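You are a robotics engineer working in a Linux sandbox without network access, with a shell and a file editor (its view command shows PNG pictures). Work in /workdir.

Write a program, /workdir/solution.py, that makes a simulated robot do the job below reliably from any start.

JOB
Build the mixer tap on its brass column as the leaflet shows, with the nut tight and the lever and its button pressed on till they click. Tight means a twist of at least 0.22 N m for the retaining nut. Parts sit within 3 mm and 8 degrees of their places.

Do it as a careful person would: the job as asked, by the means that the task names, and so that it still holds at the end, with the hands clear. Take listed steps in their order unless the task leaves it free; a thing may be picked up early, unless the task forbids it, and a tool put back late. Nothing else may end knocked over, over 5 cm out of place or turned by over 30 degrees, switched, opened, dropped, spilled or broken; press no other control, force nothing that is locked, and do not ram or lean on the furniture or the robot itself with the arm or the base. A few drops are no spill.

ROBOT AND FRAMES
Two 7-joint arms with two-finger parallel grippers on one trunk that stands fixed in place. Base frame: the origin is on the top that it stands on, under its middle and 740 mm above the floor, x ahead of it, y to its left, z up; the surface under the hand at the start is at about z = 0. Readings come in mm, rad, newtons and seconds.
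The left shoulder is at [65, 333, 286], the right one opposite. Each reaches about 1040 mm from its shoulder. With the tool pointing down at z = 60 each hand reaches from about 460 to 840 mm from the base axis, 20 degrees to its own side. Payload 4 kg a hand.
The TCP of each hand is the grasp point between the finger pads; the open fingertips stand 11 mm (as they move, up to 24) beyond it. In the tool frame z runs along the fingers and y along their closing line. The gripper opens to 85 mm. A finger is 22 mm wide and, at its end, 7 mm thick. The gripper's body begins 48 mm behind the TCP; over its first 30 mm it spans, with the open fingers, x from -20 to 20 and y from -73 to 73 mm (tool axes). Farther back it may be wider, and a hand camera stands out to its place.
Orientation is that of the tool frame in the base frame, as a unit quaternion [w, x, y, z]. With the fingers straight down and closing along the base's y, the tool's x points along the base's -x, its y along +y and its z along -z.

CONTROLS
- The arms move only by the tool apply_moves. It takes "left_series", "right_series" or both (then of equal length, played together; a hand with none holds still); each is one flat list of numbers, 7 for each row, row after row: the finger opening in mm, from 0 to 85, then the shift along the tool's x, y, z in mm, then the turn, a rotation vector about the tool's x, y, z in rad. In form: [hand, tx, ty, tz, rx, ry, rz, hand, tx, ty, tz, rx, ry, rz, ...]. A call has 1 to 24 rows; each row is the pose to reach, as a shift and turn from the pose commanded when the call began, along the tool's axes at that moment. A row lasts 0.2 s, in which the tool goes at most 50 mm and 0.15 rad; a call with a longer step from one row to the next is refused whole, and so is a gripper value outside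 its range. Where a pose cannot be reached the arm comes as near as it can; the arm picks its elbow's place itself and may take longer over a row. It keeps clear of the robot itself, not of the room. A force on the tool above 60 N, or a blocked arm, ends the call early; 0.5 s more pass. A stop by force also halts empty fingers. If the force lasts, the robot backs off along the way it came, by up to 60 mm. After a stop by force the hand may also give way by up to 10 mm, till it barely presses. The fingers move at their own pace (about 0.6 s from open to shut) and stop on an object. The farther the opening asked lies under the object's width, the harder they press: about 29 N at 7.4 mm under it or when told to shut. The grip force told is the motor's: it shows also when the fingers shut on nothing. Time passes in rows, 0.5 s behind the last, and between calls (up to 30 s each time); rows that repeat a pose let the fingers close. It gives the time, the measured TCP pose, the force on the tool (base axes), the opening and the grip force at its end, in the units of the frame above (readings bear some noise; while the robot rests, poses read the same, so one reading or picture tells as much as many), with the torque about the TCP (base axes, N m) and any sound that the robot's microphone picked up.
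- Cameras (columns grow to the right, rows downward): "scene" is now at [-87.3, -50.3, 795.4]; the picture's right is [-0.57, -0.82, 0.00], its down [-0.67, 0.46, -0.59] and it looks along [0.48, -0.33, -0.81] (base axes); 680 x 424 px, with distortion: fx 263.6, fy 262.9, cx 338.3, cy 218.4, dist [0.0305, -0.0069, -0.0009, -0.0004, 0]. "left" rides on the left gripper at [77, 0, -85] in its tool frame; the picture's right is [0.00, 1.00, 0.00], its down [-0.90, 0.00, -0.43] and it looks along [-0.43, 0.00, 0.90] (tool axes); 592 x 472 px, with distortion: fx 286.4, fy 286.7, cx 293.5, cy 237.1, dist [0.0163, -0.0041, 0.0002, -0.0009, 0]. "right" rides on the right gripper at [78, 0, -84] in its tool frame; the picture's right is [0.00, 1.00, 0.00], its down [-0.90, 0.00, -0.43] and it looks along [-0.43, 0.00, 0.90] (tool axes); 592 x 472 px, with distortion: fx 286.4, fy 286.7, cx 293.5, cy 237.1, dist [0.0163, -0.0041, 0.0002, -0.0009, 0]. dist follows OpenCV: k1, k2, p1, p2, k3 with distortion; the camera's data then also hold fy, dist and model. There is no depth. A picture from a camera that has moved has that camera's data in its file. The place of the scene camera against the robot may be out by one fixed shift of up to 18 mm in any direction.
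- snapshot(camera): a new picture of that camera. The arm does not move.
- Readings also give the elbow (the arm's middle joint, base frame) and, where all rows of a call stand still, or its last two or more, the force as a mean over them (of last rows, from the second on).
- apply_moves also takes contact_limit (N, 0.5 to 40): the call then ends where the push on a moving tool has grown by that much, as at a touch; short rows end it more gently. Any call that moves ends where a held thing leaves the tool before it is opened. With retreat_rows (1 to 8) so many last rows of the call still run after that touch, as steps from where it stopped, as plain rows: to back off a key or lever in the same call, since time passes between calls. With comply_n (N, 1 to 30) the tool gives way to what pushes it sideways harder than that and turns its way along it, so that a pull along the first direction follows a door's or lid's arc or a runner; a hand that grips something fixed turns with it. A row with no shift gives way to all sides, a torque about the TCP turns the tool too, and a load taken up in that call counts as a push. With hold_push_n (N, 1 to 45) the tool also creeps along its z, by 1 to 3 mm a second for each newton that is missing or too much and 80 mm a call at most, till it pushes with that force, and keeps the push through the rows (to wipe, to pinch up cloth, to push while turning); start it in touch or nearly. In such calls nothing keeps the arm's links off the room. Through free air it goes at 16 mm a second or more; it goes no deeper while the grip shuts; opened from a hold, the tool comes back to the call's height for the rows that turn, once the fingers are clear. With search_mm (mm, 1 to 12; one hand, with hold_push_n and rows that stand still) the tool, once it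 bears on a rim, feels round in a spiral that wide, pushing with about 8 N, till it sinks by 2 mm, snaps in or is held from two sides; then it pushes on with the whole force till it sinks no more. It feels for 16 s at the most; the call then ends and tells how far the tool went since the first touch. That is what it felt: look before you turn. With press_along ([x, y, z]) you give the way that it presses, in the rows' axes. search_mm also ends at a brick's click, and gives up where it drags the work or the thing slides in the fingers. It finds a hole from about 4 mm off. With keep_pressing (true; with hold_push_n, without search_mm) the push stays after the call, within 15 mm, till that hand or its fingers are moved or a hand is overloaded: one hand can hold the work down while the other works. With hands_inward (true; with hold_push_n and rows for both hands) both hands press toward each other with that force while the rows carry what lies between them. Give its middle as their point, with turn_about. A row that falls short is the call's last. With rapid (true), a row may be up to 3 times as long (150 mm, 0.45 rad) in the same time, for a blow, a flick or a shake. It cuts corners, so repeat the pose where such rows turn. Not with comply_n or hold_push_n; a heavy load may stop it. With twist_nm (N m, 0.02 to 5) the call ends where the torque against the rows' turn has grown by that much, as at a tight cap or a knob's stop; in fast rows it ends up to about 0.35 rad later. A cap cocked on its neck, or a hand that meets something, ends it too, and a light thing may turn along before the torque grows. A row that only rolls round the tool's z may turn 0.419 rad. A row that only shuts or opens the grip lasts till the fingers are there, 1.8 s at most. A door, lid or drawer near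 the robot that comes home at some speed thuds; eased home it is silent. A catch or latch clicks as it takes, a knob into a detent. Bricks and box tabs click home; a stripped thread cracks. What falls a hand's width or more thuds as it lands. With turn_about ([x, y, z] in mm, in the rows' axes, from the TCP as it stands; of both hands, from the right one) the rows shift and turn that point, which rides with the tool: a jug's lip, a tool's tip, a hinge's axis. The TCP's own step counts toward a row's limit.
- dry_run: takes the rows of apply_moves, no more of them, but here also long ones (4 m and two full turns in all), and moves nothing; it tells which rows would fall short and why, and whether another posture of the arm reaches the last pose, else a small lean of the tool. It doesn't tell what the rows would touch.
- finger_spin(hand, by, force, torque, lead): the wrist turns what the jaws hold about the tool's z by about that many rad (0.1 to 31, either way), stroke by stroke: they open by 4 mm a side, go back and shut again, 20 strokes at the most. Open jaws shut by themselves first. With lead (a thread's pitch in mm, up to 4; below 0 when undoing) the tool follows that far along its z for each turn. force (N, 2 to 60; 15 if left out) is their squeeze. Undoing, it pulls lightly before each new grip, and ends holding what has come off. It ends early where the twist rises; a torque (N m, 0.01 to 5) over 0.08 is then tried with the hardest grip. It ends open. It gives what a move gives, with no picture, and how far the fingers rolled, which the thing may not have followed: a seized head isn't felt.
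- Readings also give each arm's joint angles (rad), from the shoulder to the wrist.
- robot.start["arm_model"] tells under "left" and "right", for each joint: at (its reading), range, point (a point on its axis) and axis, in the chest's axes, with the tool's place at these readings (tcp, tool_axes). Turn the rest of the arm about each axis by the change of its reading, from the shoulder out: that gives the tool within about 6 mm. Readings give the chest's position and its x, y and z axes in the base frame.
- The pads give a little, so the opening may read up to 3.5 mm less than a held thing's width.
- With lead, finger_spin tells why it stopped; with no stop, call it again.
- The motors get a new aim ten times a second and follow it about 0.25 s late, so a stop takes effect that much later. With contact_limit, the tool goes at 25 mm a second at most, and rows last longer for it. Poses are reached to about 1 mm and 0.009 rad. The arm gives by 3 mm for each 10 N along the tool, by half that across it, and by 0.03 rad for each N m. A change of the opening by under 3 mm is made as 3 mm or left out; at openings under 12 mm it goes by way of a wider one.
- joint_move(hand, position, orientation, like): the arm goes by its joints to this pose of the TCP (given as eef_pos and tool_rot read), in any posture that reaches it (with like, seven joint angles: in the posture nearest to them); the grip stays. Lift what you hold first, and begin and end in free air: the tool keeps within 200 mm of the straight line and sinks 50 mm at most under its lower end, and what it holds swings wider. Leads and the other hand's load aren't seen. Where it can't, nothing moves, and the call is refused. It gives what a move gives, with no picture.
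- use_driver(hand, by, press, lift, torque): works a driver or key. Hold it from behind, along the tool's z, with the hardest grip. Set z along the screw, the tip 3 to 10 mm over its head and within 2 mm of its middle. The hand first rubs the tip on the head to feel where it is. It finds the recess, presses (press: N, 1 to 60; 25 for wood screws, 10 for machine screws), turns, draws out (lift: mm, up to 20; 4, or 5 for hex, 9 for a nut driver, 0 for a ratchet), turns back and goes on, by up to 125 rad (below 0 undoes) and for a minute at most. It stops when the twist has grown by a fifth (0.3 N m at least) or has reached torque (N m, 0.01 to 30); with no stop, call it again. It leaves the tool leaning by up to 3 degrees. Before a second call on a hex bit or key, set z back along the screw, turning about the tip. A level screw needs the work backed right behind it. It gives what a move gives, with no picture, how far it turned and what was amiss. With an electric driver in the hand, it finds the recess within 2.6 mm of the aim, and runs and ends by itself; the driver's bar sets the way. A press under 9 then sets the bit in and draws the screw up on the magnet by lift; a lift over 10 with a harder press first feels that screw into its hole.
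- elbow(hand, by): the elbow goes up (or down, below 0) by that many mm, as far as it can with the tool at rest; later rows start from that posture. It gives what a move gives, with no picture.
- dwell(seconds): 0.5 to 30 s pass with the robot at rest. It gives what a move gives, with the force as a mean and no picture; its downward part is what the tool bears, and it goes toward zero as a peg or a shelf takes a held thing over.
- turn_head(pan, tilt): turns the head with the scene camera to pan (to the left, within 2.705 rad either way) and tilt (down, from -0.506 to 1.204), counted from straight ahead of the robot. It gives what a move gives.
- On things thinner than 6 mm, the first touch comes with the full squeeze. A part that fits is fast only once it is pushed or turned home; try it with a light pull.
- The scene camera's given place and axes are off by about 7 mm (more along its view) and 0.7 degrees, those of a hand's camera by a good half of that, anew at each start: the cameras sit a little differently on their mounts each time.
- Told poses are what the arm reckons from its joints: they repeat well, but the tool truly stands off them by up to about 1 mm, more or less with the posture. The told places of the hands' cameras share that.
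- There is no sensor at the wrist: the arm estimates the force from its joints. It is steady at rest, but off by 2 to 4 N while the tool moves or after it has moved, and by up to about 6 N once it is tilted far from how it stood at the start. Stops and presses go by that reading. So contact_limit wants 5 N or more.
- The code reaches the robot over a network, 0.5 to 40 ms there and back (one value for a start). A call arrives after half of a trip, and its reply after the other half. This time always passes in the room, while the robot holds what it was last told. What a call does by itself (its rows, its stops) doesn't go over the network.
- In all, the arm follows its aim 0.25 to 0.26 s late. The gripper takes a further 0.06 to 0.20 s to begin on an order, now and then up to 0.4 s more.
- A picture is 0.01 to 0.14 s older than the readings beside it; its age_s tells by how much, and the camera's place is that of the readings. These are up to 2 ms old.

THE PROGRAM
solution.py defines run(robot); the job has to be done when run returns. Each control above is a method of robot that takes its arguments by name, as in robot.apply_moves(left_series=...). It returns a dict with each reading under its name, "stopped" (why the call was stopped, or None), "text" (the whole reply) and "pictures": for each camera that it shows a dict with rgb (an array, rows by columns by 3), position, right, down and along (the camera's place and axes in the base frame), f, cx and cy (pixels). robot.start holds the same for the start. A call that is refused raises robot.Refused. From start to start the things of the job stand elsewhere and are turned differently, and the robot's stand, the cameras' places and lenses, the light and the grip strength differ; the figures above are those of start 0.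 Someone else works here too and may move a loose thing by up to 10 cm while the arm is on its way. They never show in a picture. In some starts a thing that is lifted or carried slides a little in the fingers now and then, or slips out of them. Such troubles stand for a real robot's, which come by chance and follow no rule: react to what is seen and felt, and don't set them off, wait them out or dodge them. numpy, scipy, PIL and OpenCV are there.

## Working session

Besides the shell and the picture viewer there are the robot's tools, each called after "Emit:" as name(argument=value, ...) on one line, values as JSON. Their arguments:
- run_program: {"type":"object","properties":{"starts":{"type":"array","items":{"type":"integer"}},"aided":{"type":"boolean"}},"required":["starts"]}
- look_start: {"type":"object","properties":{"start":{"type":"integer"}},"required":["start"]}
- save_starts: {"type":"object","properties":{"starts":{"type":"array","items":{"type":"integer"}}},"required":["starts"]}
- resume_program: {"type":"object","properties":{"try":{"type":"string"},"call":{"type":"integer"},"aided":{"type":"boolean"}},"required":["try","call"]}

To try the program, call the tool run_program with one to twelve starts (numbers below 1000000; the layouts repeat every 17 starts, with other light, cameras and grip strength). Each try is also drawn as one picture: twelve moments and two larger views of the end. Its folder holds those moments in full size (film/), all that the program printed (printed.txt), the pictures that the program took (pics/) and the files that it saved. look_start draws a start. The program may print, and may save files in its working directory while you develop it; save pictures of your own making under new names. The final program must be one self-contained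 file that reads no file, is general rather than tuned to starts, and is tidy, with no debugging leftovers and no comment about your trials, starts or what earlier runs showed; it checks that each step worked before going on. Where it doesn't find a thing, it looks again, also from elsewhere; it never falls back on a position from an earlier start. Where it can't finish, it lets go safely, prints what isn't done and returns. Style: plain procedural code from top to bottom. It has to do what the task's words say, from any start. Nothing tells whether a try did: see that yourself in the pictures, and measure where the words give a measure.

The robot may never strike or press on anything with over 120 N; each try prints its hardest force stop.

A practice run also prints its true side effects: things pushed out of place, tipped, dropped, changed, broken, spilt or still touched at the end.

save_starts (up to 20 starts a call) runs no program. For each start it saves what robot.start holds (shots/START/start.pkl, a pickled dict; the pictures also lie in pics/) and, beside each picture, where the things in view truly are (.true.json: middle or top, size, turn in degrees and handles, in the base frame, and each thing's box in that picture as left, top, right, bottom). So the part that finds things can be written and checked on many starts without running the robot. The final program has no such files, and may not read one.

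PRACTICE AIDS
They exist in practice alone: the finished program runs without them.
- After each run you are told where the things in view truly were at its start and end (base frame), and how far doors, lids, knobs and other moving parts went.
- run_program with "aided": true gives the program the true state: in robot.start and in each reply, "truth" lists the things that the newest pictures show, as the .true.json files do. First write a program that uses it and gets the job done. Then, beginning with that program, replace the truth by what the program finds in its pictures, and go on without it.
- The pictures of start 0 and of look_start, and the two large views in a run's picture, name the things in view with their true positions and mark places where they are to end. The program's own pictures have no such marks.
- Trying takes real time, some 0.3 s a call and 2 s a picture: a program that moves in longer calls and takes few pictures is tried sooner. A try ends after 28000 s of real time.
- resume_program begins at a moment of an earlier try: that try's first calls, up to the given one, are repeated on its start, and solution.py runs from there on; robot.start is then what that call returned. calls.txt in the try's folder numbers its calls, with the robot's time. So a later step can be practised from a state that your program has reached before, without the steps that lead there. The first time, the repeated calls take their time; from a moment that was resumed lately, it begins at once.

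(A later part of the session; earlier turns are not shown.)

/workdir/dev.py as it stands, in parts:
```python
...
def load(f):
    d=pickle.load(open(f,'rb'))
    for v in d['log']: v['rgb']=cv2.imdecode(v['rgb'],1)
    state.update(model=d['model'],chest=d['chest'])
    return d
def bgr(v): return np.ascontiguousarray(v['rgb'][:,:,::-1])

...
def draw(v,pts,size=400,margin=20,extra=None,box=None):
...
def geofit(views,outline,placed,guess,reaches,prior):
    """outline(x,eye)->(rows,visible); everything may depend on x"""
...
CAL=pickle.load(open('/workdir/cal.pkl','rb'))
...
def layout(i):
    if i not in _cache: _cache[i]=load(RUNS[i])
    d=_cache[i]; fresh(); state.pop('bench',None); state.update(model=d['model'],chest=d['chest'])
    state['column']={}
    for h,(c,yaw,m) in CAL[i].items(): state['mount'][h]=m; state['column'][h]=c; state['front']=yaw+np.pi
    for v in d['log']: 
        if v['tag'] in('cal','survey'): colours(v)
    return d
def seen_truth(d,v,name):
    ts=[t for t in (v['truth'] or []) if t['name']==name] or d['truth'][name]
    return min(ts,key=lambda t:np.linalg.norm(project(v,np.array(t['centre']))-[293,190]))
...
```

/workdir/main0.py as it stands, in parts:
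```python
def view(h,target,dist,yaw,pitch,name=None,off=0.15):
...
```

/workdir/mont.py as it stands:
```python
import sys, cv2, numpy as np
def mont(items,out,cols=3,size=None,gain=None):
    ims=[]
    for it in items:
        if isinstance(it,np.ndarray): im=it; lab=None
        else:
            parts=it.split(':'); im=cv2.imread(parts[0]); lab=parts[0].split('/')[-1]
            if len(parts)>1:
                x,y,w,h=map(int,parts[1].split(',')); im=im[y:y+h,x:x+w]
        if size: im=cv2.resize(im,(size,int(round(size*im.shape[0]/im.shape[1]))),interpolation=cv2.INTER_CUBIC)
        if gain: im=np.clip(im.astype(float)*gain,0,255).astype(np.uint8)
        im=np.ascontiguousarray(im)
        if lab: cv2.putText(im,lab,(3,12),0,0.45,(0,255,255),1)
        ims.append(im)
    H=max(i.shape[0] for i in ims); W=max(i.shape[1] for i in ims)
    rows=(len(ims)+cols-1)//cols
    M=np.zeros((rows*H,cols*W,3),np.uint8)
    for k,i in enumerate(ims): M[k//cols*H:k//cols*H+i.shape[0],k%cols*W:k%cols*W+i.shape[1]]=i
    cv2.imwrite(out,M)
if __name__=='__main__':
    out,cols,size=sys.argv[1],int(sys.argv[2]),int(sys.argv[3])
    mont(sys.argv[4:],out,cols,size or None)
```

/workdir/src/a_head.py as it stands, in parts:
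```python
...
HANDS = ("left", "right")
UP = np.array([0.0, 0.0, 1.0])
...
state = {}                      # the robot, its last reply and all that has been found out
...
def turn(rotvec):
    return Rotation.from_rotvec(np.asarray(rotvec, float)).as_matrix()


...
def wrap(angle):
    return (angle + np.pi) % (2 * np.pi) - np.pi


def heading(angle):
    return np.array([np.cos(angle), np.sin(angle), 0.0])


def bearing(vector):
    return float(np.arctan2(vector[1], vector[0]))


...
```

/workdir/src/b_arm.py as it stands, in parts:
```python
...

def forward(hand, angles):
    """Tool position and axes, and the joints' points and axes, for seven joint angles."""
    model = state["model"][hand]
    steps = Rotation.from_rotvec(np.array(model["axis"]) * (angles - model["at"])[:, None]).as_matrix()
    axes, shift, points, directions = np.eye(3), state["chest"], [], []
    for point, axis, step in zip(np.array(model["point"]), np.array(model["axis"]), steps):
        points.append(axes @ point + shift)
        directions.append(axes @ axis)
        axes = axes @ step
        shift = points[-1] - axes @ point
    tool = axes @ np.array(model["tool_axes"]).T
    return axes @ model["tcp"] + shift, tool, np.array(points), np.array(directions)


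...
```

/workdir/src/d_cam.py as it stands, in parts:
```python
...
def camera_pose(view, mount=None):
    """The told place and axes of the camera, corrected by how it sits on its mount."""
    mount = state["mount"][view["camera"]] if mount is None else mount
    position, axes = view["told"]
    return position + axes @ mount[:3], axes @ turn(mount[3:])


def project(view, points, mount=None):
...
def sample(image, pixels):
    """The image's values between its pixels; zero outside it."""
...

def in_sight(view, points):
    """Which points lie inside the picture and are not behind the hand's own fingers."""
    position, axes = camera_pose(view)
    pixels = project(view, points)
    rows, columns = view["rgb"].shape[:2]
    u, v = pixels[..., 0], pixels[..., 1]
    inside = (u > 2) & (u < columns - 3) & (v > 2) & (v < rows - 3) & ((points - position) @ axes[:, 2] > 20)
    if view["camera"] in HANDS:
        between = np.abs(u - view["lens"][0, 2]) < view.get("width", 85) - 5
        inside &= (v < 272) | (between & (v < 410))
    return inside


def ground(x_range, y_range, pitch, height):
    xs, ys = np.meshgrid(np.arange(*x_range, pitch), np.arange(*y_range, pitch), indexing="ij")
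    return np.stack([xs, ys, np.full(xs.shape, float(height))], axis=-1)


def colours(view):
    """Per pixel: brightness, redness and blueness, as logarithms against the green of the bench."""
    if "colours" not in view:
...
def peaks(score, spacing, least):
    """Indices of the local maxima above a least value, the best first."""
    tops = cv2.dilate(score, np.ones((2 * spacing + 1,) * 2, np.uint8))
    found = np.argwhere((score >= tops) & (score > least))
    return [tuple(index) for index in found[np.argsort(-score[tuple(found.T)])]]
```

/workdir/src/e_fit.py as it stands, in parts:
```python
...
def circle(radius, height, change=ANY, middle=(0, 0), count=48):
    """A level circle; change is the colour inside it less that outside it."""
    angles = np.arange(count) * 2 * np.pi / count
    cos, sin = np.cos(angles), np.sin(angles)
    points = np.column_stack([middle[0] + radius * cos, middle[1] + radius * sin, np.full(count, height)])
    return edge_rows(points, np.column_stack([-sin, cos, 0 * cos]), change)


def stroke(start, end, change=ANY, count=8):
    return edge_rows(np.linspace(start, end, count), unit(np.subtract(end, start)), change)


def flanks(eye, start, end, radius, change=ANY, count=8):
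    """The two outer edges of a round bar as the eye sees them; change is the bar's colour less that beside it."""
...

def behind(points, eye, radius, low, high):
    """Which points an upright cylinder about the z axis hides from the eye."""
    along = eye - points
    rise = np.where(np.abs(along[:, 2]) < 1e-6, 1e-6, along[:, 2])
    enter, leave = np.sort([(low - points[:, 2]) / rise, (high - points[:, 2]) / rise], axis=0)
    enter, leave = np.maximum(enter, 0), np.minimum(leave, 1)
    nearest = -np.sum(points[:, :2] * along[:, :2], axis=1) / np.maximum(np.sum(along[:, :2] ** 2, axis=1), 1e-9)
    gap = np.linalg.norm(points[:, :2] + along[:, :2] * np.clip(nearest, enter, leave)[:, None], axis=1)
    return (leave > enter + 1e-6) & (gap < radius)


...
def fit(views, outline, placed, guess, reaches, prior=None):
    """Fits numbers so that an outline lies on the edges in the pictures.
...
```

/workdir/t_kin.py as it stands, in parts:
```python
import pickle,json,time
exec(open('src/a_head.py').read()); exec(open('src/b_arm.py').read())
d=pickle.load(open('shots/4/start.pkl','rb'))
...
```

```bash
cd /workdir
cat > t_colr.py <<'E'
exec(open('dev.py').read())
def true_pose(t):
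    n=t['name']; c=np.array(t['centre'],float); A=turn(np.radians(t['yaw']-90)*UP)
    if n=='swivel spout': A=A@turn([0,np.radians(t['tilt']),0]); return c-A@[73,0,39.5],A
    c[2]=t['foot_top_z'][0]
    if n=='tap lever': c=c-37*A[:,0]
    if n=='mixer cartridge': c=c-2*A[:,0]
    return c,A
M={'foot ring':(25.3,11.5),'glide ring':(25.3,7.5),'retaining nut':(19,29.5),'limiter ring':(14.4,8),'cover dome':(22,42),'tap lever':(13,28),'cover button':(4,15),'mixer cartridge':(14.8,35.5),'swivel spout':(25,42)}
S={k:[] for k in M}; S['bench']=[]; S['plate']=[]
for i in range(17):
    d=layout(i)
    for v in d['log']:
        if v['camera'] not in CAL[i] or v['tag'] in('start','cal'): continue
        C=colours(v)
        for t in v['truth'] or []:
            if t['name'] not in M or t['tilt']>30: continue
            p,A=true_pose(t); r,z=M[t['name']]; P=p+circle(r,z)[:,:3]@A.T
            e=camera_pose(v)[0]-p
            if not in_sight(v,P).all() or e[2]/np.linalg.norm(e)<0.75: continue
            S[t['name']].append(np.r_[np.median(sample(C,project(v,P)),0),e[2]])
            P=p+circle(r+28,0)[:,:3]
            if in_sight(v,P).all(): S['bench']+=list(np.c_[sample(C,project(v,P[::6])),np.full(8,e[2])])
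        P=CAL[i][v['camera']][0]+np.array([[-30,40,20],[-30,-40,20.]])
        if in_sight(v,P).all(): S['plate'].append(np.r_[np.median(sample(C,project(v,P)),0),0])
for k,s in S.items():
    s=np.array(s); print(f"{k:16s}",len(s),*[np.percentile(s[:,j],[2,20,50,80,98]) for j in range(3)])
E
python3 t_colr.py; python3 - <<'E'
s=open('/workdir/t_colr.py').read()
open('/workdir/dev.py','a').write(s[s.index('def true_pose'):s.index('M={')])
E
```

```text
foot ring        82 [-0.11  0.11  0.26  0.52  0.7 ] [0.12 0.14 0.17 0.18 0.21] [0.02 0.07 0.1  0.12 0.18]
glide ring       137 [0.19 0.4  0.52 0.58 0.71] [0.15 0.17 0.18 0.2  0.22] [0.07 0.09 0.11 0.14 0.18]
retaining nut    79 [-0.46 -0.13  0.1   0.38  0.62] [0.3  0.34 0.36 0.39 0.42] [-1.14 -0.91 -0.67 -0.53 -0.25]
limiter ring     86 [-1.2  -0.84 -0.67 -0.42 -0.16] [0.59 0.97 1.25 1.48 1.71] [-0.58 -0.3  -0.14 -0.03  0.04]
cover dome       76 [-0.11  0.12  0.33  0.49  0.67] [0.14 0.16 0.18 0.2  0.23] [0.04 0.08 0.11 0.16 0.2 ]
tap lever        85 [-0.44 -0.01  0.1   0.21  0.29] [0.2  0.22 0.23 0.25 0.28] [0.05 0.09 0.11 0.14 0.17]
cover button     99 [-1.03 -0.53 -0.32 -0.09  0.21] [-2.18 -1.6  -1.16 -0.81 -0.24] [0.14 0.16 0.18 0.22 0.24]
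mixer cartridge  85 [-1.   -0.67 -0.45 -0.25 -0.02] [-0.97 -0.63 -0.36 -0.13 -0.01] [0.39 0.51 0.63 0.73 0.85]
swivel spout     70 [-0.11  0.1   0.29  0.47  0.68] [0.11 0.14 0.17 0.18 0.21] [0.04 0.08 0.11 0.14 0.19]
bench            5456 [-0.83 -0.26 -0.07  0.06  0.33] [-0.13 -0.02  0.    0.02  0.29] [-0.38 -0.05 -0.01  0.02  0.11]
plate            56 [-0.58 -0.49 -0.29  0.05  0.29] [0.39 0.41 0.45 0.48 0.51] [-1.38 -1.23 -1.   -0.3  -0.23]
```

```bash
cd /workdir && cat > t_geo4.py <<'E'
exec(open('dev.py').read())
B,D=(1,0.6,1),(-1,-0.6,-1)
G=[];ims=[]
for i in range(17):
    d=layout(i); name='tap lever'
    views=[v for v in d['log'] if v['tag']==name]
    if len(views)<2: continue
    p,A=true_pose(seen_truth(d,views[1],name))
    def outline(x,eye):
        w0,w1,z0,z1,xe=x[3:]
        rows=np.vstack([circle(5.8,28,D),stroke((30,-w0,z0),(88,-w1,z1),B,16),stroke((88,w1,z1),(30,w0,z0),B,16),stroke((xe,-4,z1+1),(xe,4,z1+1),B,4)])
        return rows,np.ones(len(rows),bool)
    pl=lambda x,v:(p+[x[0],x[1],0],A@turn(x[2]*UP),None)
    x,q,E=geofit(views,outline,pl,[0,0,0,8.5,8,24,33,95],(6,4,2),[3,3,.02]+[3]*5); G.append(x)
    v=views[1]; P,AA,_=pl(x,v); ims.append(draw(v,P+outline(x,AA.T@(camera_pose(v)[0]-P))[0][:,:3]@AA.T,300))
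print(np.median(G,0),np.std(G,0))
ims=ims[:5]; G=[]
for i in range(17):
    d=layout(i); name='mixer cartridge'
    views=[v for v in d['log'] if v['tag']==name]
    if len(views)<2: continue
    p,A=true_pose(seen_truth(d,views[1],name))
    def outline(x,eye):
        s,zs,lw,lx,lz=x[3:]
        sq=[(s,-s,zs),(s,s,zs),(-s,s,zs),(-s,-s,zs)]
        lug=[(18.5,-lw,lz),(lx,-lw,lz),(lx,lw,lz),(18.5,lw,lz)]
        rows=np.vstack([circle(17.6,35.5,(-1,-0.5,1)),circle(11.6,46.5,(1,0.6,0))]+[stroke(sq[k],sq[k-3],B,6)[1:-1] for k in range(4)]+[stroke(lug[k],lug[k+1],B,6)[1:-1] for k in range(3)])
        return rows,~behind(rows[:,:3],eye,17,0,35)
    pl=lambda x,v:(p+[x[0],x[1],0],A@turn(x[2]*UP),None)
    x,q,E=geofit(views,outline,pl,[0,0,0,4.5,70,3,21.5,18],(4,3,2),[3,3,.02]+[2]*4+[5]); G.append(x)
    if i in(2,5,8,12,16): v=views[1]; P,AA,_=pl(x,v); ims.append(draw(v,P+outline(x,AA.T@(camera_pose(v)[0]-P))[0][:,:3]@AA.T,300))
print(np.median(G,0),np.std(G,0))
d=load('runs/014_start12/data.pkl'); state['mount']=d['mount']
ims+=[cv2.resize(bgr(v)[180:420,175:415],(300,300)) for v in d['log'] if 'cartr' in v['tag']][2:]
mont(ims,'v/a.png',5)
E
python3 t_geo4.py
```

```text
[-0.01 -0.51  0.    9.08  8.24 23.53 32.2  93.33] [0.89 1.12 0.01 0.31 0.38 1.24 3.79 1.53]
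[ 0.8  -0.71  0.01  4.25 69.45  3.04 21.64 21.35] [1.06 0.93 0.02 0.12 0.47 0.58 0.6  4.36]
```

View /workdir/v/a.png

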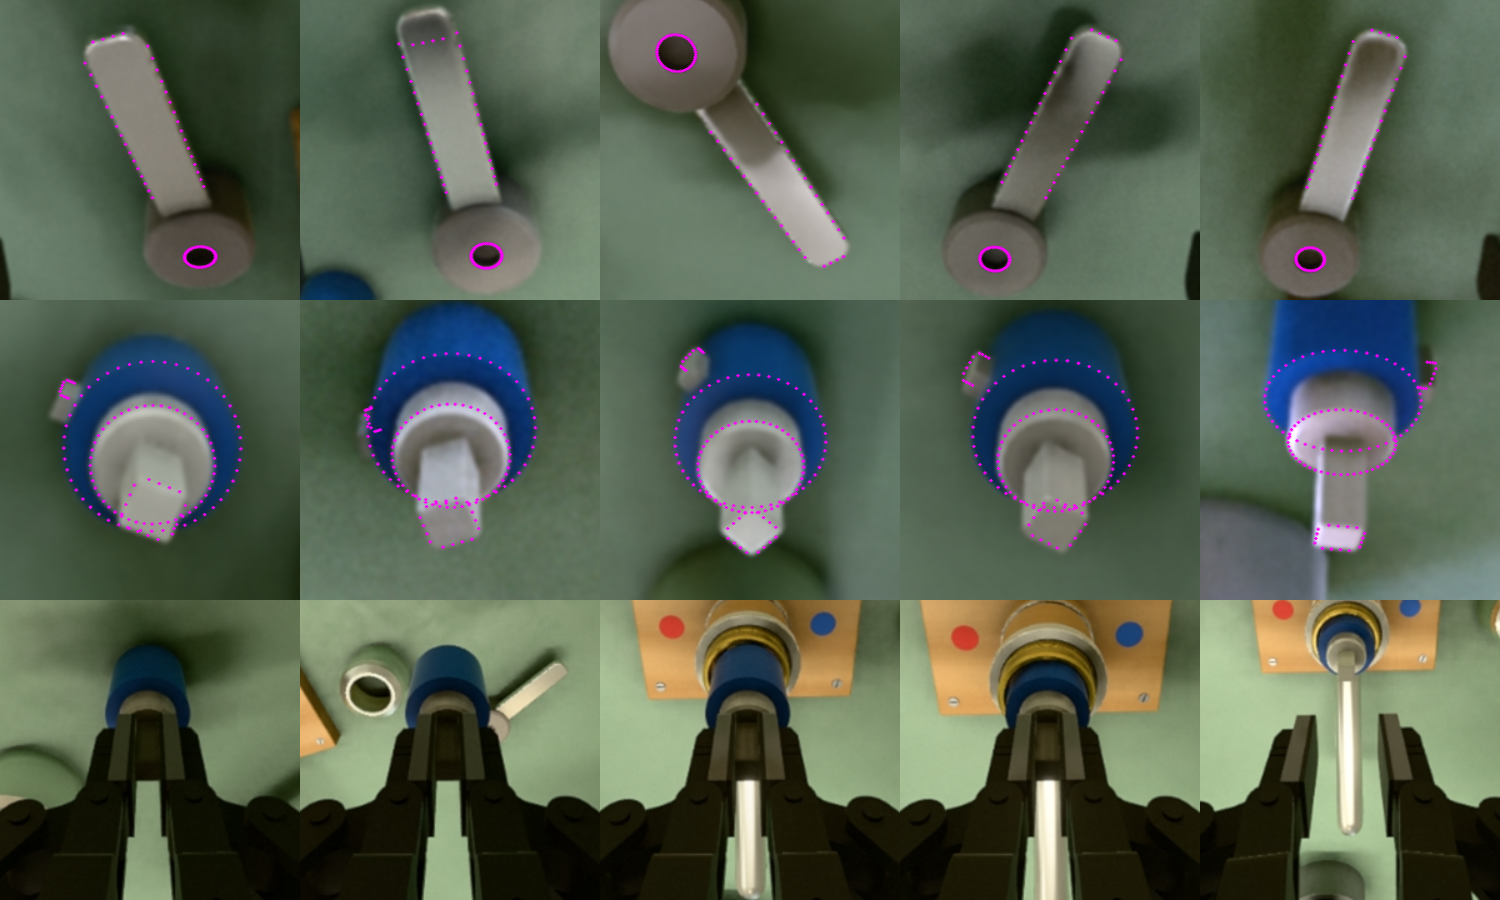

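```bash
cd /workdir && python3 - <<'E'
s=open('src/d_cam.py').read()
a=s.index('def in_sight'); b=s.index('def ground')
s=s[:a]+'''def in_sight(view, points):
    """Which points lie inside the picture and are not behind the hand's own fingers."""
    position, axes = camera_pose(view)
    pixels = project(view, points)
    rows, columns = view["rgb"].shape[:2]
    u, v = pixels[..., 0], pixels[..., 1]
    inside = (u > 2) & (u < columns - 3) & (v > 2) & (v < rows - 3) & ((points - position) @ axes[:, 2] > 20)
    if view["camera"] in HANDS:
        tcp, tool = view["tool"]
        eye, local = (position - tcp) @ tool, (points - tcp) @ tool
        gap, tip = view["width"] / 2, fingertip(view["width"])
        for x in (12, 0, -12):
            part = (eye[0] - x) / np.maximum(eye[0] - local[..., 0], 1e-3)
            aside, depth = np.abs(eye[1] + part * (local[..., 1] - eye[1])), eye[2] + part * (local[..., 2] - eye[2])
            finger = (aside > gap - 1.5) & (depth < tip + 2) & ((aside < gap + 11) | (depth < tip - 16))
            inside &= ~((part < 1) & (finger | (depth < -30)))
    return inside


'''+s[b:]
open('src/d_cam.py','w').write(s)
s=open('src/b_arm.py').read()
s=s.replace('''def forward(''','''def fingertip(opening):
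    """How far the fingertips stand beyond the TCP."""
    return float(np.interp(opening, [0, 25, 45, 65, 85], [24.1, 23.9, 21.7, 17.6, 10.8]))


def forward(''')
open('src/b_arm.py','w').write(s)
s=open('src/e_fit.py').read()
s=s.replace('''def behind(''','''def drum(eye, radius, low, high, change):
    """The silhouette of a cylinder about the z axis."""
    top, bottom = circle(radius, high, change), circle(radius, low, change)
    near = top[:, :2] @ eye[:2] > radius ** 2
    rows = [top[near != (eye[2] > high)], bottom[near != (eye[2] < low)]]
    count = int(np.hypot(*eye[:2]) / np.linalg.norm(eye) * (high - low) / 2.5)
    if near.any() and count > 1:
        rows.append(flanks(eye, (0, 0, low), (0, 0, high), radius, change, count))
    return np.vstack(rows)


def behind(''')
open('src/e_fit.py','w').write(s)
E
cat > src/g_parts.py <<'E'


# ---------------------------------------------------------------- the parts
# A part's frame has its origin under the middle of its round body, z up its axis and x toward its tube, lug or handle.
# tint: hue, hue range and least depth of its colour; face: inner radius, outer radius and height of its top face.

GREY, RED, BRASS, BLUE, TEAL = (0.5, 0.7, 0.16), (-0.15, 0.45, 0.6), (-1.0, 0.6, 0.4), (2.0, 0.65, 0.45), (2.85, 0.6, 0.35)
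PARTS = {
    "foot ring": dict(tint=GREY, face=(22.7, 28, 11), radius=28.5, height=12),
    "glide ring": dict(tint=GREY, face=(22.5, 28, 7.5), radius=28, height=8),
    "spout": dict(tint=GREY, face=(22.7, 27.3, 42), radius=26.5, height=42),
    "cartridge": dict(tint=BLUE, face=(12, 17.5, 35.5), radius=17.5, height=70),
    "nut": dict(tint=BRASS, face=(12.5, 25, 29.5), radius=25.5, height=30),
    "limiter ring": dict(tint=RED, face=(12, 16.5, 8), radius=16.5, height=9),
    "dome": dict(tint=GREY, face=(18.4, 26, 42), radius=29, height=43),
    "lever": dict(tint=GREY, face=(0, 20, 28), radius=21, height=28),
    "button": dict(tint=TEAL, face=(0, 9, 13), radius=9, height=15),
}
LIGHTER, DARKER = (1, 0.5, 1), (-1, -0.5, -1)
TUBE = np.array([[40, 0, 25.0], [140, 0, 63.0]])
HANDLE = np.array([[30, 0, 23.5], [88, 0, 32.5]])


def outline_of(name, eye):
    """The edges of a part that can be seen from a place in its own frame."""
    if name == "foot ring":
        rows = [circle(22.7, 10.9, DARKER), circle(27.7, 11.3, LIGHTER)]
    elif name == "glide ring":
        rows = [circle(22.5, 7.2, DARKER), circle(28.3, 7.6, LIGHTER)]
    elif name == "spout":
        rows = [flanks(eye, *TUBE, 9.3, LIGHTER, 16)]
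        if eye[2] > 42 + 0.5 * np.hypot(*eye[:2]):
            rows += [circle(23.1, 42, DARKER), circle(26.9, 42, LIGHTER)]
        else:
            rows += [drum(eye, 26, 0, 42, LIGHTER), flanks(eye, (160, 0, 32), (160, 0, 55), 10, LIGHTER, 6)]
    elif name == "cartridge":
        stem = [(4.3, -4.3, 69.6), (4.3, 4.3, 69.6), (-4.3, 4.3, 69.6), (-4.3, -4.3, 69.6)]
        lug = [(18, -3, 20), (21.6, -3, 20), (21.6, 3, 20), (18, 3, 20)]
        body = np.vstack([drum(eye, 17.5, 0, 35.5, (-0.6, -0.4, 1))]
                         + [stroke(lug[i], lug[i + 1], LIGHTER, 5)[1:-1] for i in range(3)])
        neck = drum(eye, 11.6, 35.5, 46.5, (1, 0.5, -0.3))
        rows = [body[~behind(body[:, :3], eye, 17, 0, 35) & ~behind(body[:, :3], eye, 12.5, 35, 47)], neck]
        rows += [stroke(stem[i - 1], stem[i], LIGHTER, 5)[1:-1] for i in range(4)]
    elif name == "nut":
        rows = [circle(12.4, 29.4, (-1, -0.7, 0)), circle(25.5, 29.5, (1, 0.3, -0.3))]
    elif name == "limiter ring":
        rows = [circle(11.9, 7.8, (-1, 0.3, 0)), circle(16.9, 8, (1, -0.3, -0.2))]
    elif name == "dome":
        rows = [circle(18.4, 43, DARKER), circle(27.4, 38.9, LIGHTER)]
    elif name == "lever":
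        rows = [circle(5.8, 28, DARKER, count=24), circle(20.5, 27.3, (1, 0, 1), count=36),
                stroke(HANDLE[0] - [0, 9.1, 0], HANDLE[1] - [0, 8.3, 0], LIGHTER, 16),
                stroke(HANDLE[1] + [0, 8.3, 0], HANDLE[0] + [0, 9.1, 0], LIGHTER, 16)]
    else:
        rows = [drum(eye, 9.1, 5.5, 13.5, (-1, 0.3, 0.7))]
    return np.vstack(rows)


def likeness(view, tint):
    """Per pixel, from 0 to 1: how well its colour matches a tint."""
    if tint not in view:
        red, blue = colours(view)[..., 1], colours(view)[..., 2]
        hue, spread, least = tint
        depth = np.hypot(red, blue)
        match = np.clip(1.5 * (1 - np.abs(wrap(np.arctan2(blue, red) - hue)) / spread), 0, 1) * np.clip(depth / least, 0, 1)
        view[tint] = (match * np.clip((0.5 - depth) / 0.15, 0, 1) if tint == GREY else match).astype(np.float32)
    return view[tint]


def spot(view, tint, face, x_range, y_range):
    """Scores (up to 1) and places of the round faces of this colour and size that the view shows."""
    inner, outer, height = face
    points = ground(x_range, y_range, 2.0, height)
    seen = in_sight(view, points)
    flat = sample(likeness(view, tint), project(view, points)) * seen
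    x, y = np.meshgrid(*[np.arange(-40, 41, 2.0)] * 2, indexing="ij")
    radius, sector = np.hypot(x, y), np.floor(np.arctan2(y, x) / np.pi * 2 + 0.5) % 4

    def mean(image, mask):
        return cv2.filter2D(image, -1, (mask / mask.sum()).astype(np.float32), borderType=cv2.BORDER_CONSTANT)

    band = (radius >= inner) & (radius <= outer)
    arcs = np.array([mean(flat, band & (sector == k)) for k in range(4)])
    beside = mean(flat, (radius > outer + 4) & (radius < outer + 11))
    if inner:
        beside = np.maximum(beside, mean(flat, radius < inner - 3))
    score = (arcs.mean(axis=0) + arcs.min(axis=0)) / 2 - beside
    score *= mean(seen.astype(np.float32), radius < outer + 6) > 0.9
    return [(float(score[index]), points[index] * [1, 1, 0]) for index in peaks(score, 8, 0.15)[:8]]
E
cat > t_spot.py <<'E'
exec(open('dev.py').read())
NAMES={'foot ring':'foot ring','glide ring':'glide ring','swivel spout':'spout','mixer cartridge':'cartridge','retaining nut':'nut','limiter ring':'limiter ring','cover dome':'dome','tap lever':'lever','cover button':'button'}
open('dev.py','a').write('NAMES='+repr(NAMES)+'\n') if 'NAMES=' not in open('dev.py').read() else None
T={n:[] for n in PARTS}; F={n:[] for n in PARTS}
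t0=time.time()
for i in range(17):
    d=layout(i); c=list(CAL[i].values())[0][0]
    for v in d['log']:
        if v['tag']!='survey' or v['camera'] not in CAL[i]: continue
        tp=[(NAMES[t['name']],true_pose(t),t) for t in v['truth'] if t['name'] in NAMES]
        for n,P in PARTS.items():
            face=P['face'] if n!='spout' else (22.7,27.3,47)
            f=spot(v,P['tint'],face,(-70,600),(c[1]-620,c[1]+620))
            used=set()
            for m,(p,A),t in tp:
                if m!=n or t['tilt']>40: continue
                top=p+A[:,2]*P['face'][2]
                if not in_sight(v,top+circle(P['radius']+6,0)[:,:3]).all(): continue
                near=[(s,k) for k,(s,q) in enumerate(f) if np.hypot(*(q-top)[:2])<10]
                e=camera_pose(v)[0]-p
                T[n].append((near[0][0] if near else 0,i,round(np.degrees(np.arctan2(np.hypot(*e[:2]),e[2]))))); used|={k for s,k in near}
            for k,(s,q) in enumerate(f):
                if k in used: continue
                o=min(((np.hypot(*(q-np.array(t['centre']))[:2]),t['name']) for t in v['truth']),default=(999,''))
                F[n].append((round(s,2),i,o[1] if o[0]<70 else str((q-c*[0,1,0])[:2].round())))
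print(time.time()-t0)
for n in PARTS:
    t=sorted(T[n]); print(n,len(t),'med',round(t[len(t)//2][0],2),[(round(a,2),b,c) for a,b,c in t[:7]]); print('    false',[f for f in sorted(F[n])[::-1] if not(PARTS[n]['tint']==GREY and f[2] in NAMES)][:6])
E
python3 t_spot.py
```

```text
41.564777851104736
foot ring 46 med 0.78 [(0.29, 2, 51), (0.31, 5, 42), (0.32, 16, 32), (0.39, 16, 46), (0.4, 1, 34), (0.47, 2, 50), (0.47, 8, 27)]
    false [(0.99, 8, '[ 278. -312.]'), (0.98, 14, '[ 420. -446.]'), (0.86, 0, '[ 278. -354.]'), (0.73, 9, '[ 372. -424.]'), (0.56, 14, '[278. 426.]'), (0.51, 10, '[320. 240.]')]
glide ring 81 med 0.94 [(0.61, 4, 40), (0.71, 1, 49), (0.72, 8, 42), (0.76, 10, 48), (0.79, 14, 51), (0.79, 11, 40), (0.81, 1, 27)]
    false [(0.98, 14, '[ 420. -448.]'), (0.98, 8, '[ 276. -312.]'), (0.89, 0, '[ 276. -354.]'), (0.77, 9, '[ 372. -428.]'), (0.49, 14, '[278. 426.]'), (0.42, 8, '[396. 290.]')]
spout 28 med 0.54 [(0.26, 12, 39), (0.29, 7, 49), (0.3, 4, 21), (0.31, 1, 51), (0.33, 1, 42), (0.35, 13, 25), (0.37, 4, 20)]
    false [(0.67, 14, '[ 422. -416.]'), (0.66, 8, '[ 294. -322.]'), (0.64, 0, '[ 294. -362.]'), (0.53, 9, '[ 380. -398.]'), (0.52, 7, '[168. 218.]'), (0.23, 5, '[-42.  68.]')]
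cartridge 37 med 0.3 [(0.18, 4, 32), (0.19, 4, 48), (0.2, 3, 16), (0.21, 16, 33), (0.22, 5, 39), (0.24, 14, 40), (0.25, 6, 25)]
    false [(0.3, 1, '[  6. -94.]'), (0.28, 15, '[ 216. -320.]'), (0.27, 10, '[ 10. 404.]'), (0.27, 9, 'mixer cartridge'), (0.24, 7, 'mixer cartridge'), (0.17, 6, '[ -2. -78.]')]
nut 36 med 0.68 [(0, 2, 14), (0, 2, 34), (0, 6, 23), (0.39, 16, 28), (0.51, 4, 28), (0.53, 10, 37), (0.55, 8, 24)]
    false [(0.69, 10, '[ 194. -344.]'), (0.63, 5, '[ 328. -360.]'), (0.54, 13, '[ 180. -180.]'), (0.38, 9, '[378.  18.]'), (0.33, 15, '[376.  22.]'), (0.33, 10, '[378.  22.]')]
limiter ring 39 med 0.75 [(0, 1, 50), (0, 11, 34), (0, 11, 41), (0.17, 1, 51), (0.34, 6, 37), (0.46, 4, 46), (0.52, 12, 49)]
    false [(0.48, 10, 'limiter ring'), (0.16, 6, 'limiter ring')]
dome 35 med 0.64 [(0.32, 1, 37), (0.37, 11, 42), (0.38, 14, 47), (0.38, 3, 33), (0.41, 16, 46), (0.43, 3, 34), (0.43, 6, 39)]
    false [(0.93, 0, '[ 290. -362.]'), (0.79, 8, '[ 292. -320.]'), (0.78, 14, '[ 422. -420.]'), (0.71, 9, '[ 378. -404.]'), (0.38, 14, '[290. 428.]'), (0.31, 8, '[400. 278.]')]
lever 33 med 0.8 [(0.43, 4, 32), (0.6, 9, 10), (0.65, 8, 34), (0.68, 3, 12), (0.69, 8, 47), (0.74, 8, 31), (0.75, 16, 28)]
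    false [(0.82, 10, '[ -52. -328.]'), (0.73, 2, '[ -50. -326.]'), (0.69, 10, '[ -52. -514.]'), (0.69, 2, '[ -52. -518.]'), (0.69, 0, '[ -52. -324.]'), (0.68, 8, '[ -52. -494.]')]
button 41 med 0.96 [(0.48, 9, 7), (0.69, 5, 8), (0.8, 1, 9), (0.83, 12, 48), (0.84, 8, 51), (0.88, 4, 42), (0.92, 7, 44)]
    false [(0.98, 15, '[ 318. -416.]'), (0.95, 8, '[ 162. -276.]'), (0.85, 11, 'cover button'), (0.82, 6, 'mixer cartridge'), (0.77, 1, '[-18. -88.]'), (0.75, 7, 'cover button')]
```

```bash
cd /workdir && python3 - <<'E'
exec(open('dev.py').read())
ims=[]
for i,name in ((2,'retaining nut'),(6,'retaining nut'),(1,'limiter ring'),(9,'cover button'),(4,'tap lever'),(4,'swivel spout')):
    d=layout(i)
    for v in d['log']:
        if v['tag']!='survey': continue
        for t in v['truth']:
            if t['name']==name:
                p,A=true_pose(t); n=NAMES[name]
                if not in_sight(v,p[None]).all(): continue
                P=ground((p[0]-60,p[0]+60),(p[1]-60,p[1]+60),0.75,PARTS[n]['face'][2]); px=project(v,P)
                im=sample(bgr(v),px); L=sample(likeness(v,PARTS[n]['tint']),px)
                cv2.putText(im,f"{i} {sample(colours(v),px[80,80+int(sum(PARTS[n]['face'][:2])/1.5)][None])[0]}",(0,12),0,0.35,(255,255,255))
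                ims.append(np.vstack([im,np.repeat((L*255).astype(np.uint8)[...,None],3,2)]))
mont(ims,'v/a.png',8)
E
```

```text
(no output)
```

View /workdir/v/a.png

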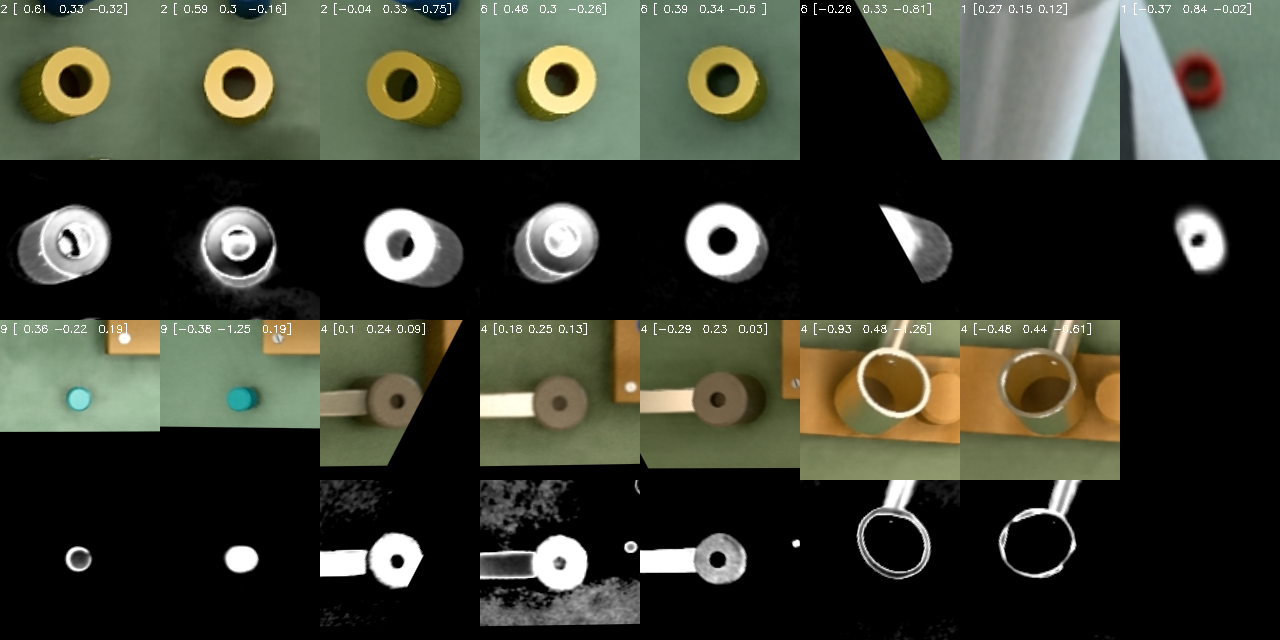

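```bash
cd /workdir && python3 - <<'E'
s=open('src/g_parts.py').read()
s=s.replace("(-1.0, 0.6, 0.4)","(-0.85, 0.8, 0.3)").replace("face=(12, 17.5, 35.5)","face=(0, 19, 24)").replace("face=(12.5, 25, 29.5)","face=(0, 25, 26)")
s=s.replace('''        view[tint] = (match * np.clip((0.5 - depth) / 0.15, 0, 1) if tint == GREY else match).astype(np.float32)
''','''        if tint == GREY:
            glare = np.clip((colours(view)[..., 0] - 0.4) / 0.2, 0, 1) * (red > 0.08)
            match = np.maximum(match, glare) * np.clip((blue + 0.1) / 0.1, 0, 1) * np.clip((0.5 - depth) / 0.15, 0, 1)
        view[tint] = match.astype(np.float32)
''')
open('src/g_parts.py','w').write(s)
E
cat > t_ring.py <<'E'
exec(open('dev.py').read())
for name in ('foot ring','glide ring'):
    G=[]
    for i in range(17):
        d=layout(i)
        vs=[v for v in d['log'] if v['tag']==name]
        for k in range(0,len(vs)-1,2):
            views=vs[k:k+2]
            p,A=true_pose(seen_truth(d,views[1],name))
            if np.linalg.norm(p-true_pose(seen_truth(d,views[0],name))[0])>3: continue
            x,met=fit(views,lambda e:np.vstack([circle(22.6,9.3,DARKER),circle(28,9.3,LIGHTER)]),lambda x,v:(x,np.eye(3),None),p,(6,3,2))
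            v=views[1]; e=camera_pose(v)[0]-x; a=bearing(e)+np.linspace(-0.7,0.7,15); H=np.array([heading(t) for t in a])
            C=colours(v); top=9.3+x[2]; b=x*[1,1,0]
            inner=np.median(sample(C,project(v,b-H*22.6+UP*(top-4))),0); outer=np.median(sample(C,project(v,b+H*28.2+UP*(top-5))),0)
            t=sample(C,project(views[0],x+circle(25.3,9.3)[:,:3]))[:,0]; t=sample(colours(views[0]),project(views[0],x+circle(25.3,9.3)[:,:3]))[:,0]
            G.append([top,inner[1],outer[1],inner[1]+inner[2],t.std(),np.degrees(np.arctan2(np.hypot(*e[:2]),e[2]))])
    G=np.array(G); print(name); 
    for j in range(5): print('  ',np.sort(G[:,j]).round(2))
E
python3 t_ring.py
```

```text
foot ring
   [ 9.78  9.94 10.18 10.3  10.39 10.45 10.52 10.59 10.64 10.73 10.78 10.82 10.87 10.94 11.23 11.35 12.26]
   [-0.24 -0.18 -0.18 -0.17 -0.17 -0.16 -0.16 -0.13 -0.09 -0.08 -0.07 -0.07 -0.04 -0.04 -0.04 -0.03 -0.03]
   [-0.26 -0.19 -0.14 -0.13 -0.11 -0.11 -0.07 -0.06 -0.05 -0.04 -0.04 -0.04 -0.03  0.01  0.01  0.04  0.05]
   [-0.9  -0.76 -0.75 -0.59 -0.55 -0.5  -0.5  -0.46 -0.42 -0.4  -0.4  -0.35 -0.33 -0.31 -0.25 -0.18 -0.18]
   [0.06 0.1  0.13 0.14 0.14 0.18 0.18 0.2  0.2  0.24 0.29 0.3  0.32 0.35 0.37 0.39 0.52]
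glide ring
   [6.2  6.26 6.46 6.59 6.64 6.75 7.   7.04 7.04 7.28 7.46 7.7  7.7  7.71 7.74 7.8  7.87 7.92 7.96 8.   8.14 8.25 8.29 8.44 8.52 8.94 9.53]
   [0.06 0.07 0.07 0.07 0.1  0.11 0.11 0.11 0.13 0.13 0.13 0.13 0.14 0.15 0.15 0.15 0.15 0.15 0.15 0.16 0.16 0.17 0.17 0.19 0.19 0.2  0.2 ]
   [0.04 0.06 0.07 0.08 0.08 0.08 0.09 0.09 0.09 0.1  0.1  0.1  0.11 0.11 0.12 0.12 0.13 0.13 0.13 0.13 0.14 0.16 0.16 0.17 0.17 0.2  0.21]
   [-0.46 -0.45 -0.4  -0.39 -0.27 -0.26 -0.22 -0.21 -0.16 -0.13 -0.12 -0.11 -0.08 -0.05 -0.05 -0.03 -0.    0.02  0.03  0.05  0.06  0.07  0.08  0.08  0.14  0.21  0.26]
   [0.01 0.01 0.02 0.02 0.02 0.03 0.03 0.04 0.04 0.05 0.05 0.05 0.06 0.07 0.07 0.07 0.08 0.08 0.08 0.08 0.09 0.09 0.09 0.09 0.11 0.13 0.15]
```

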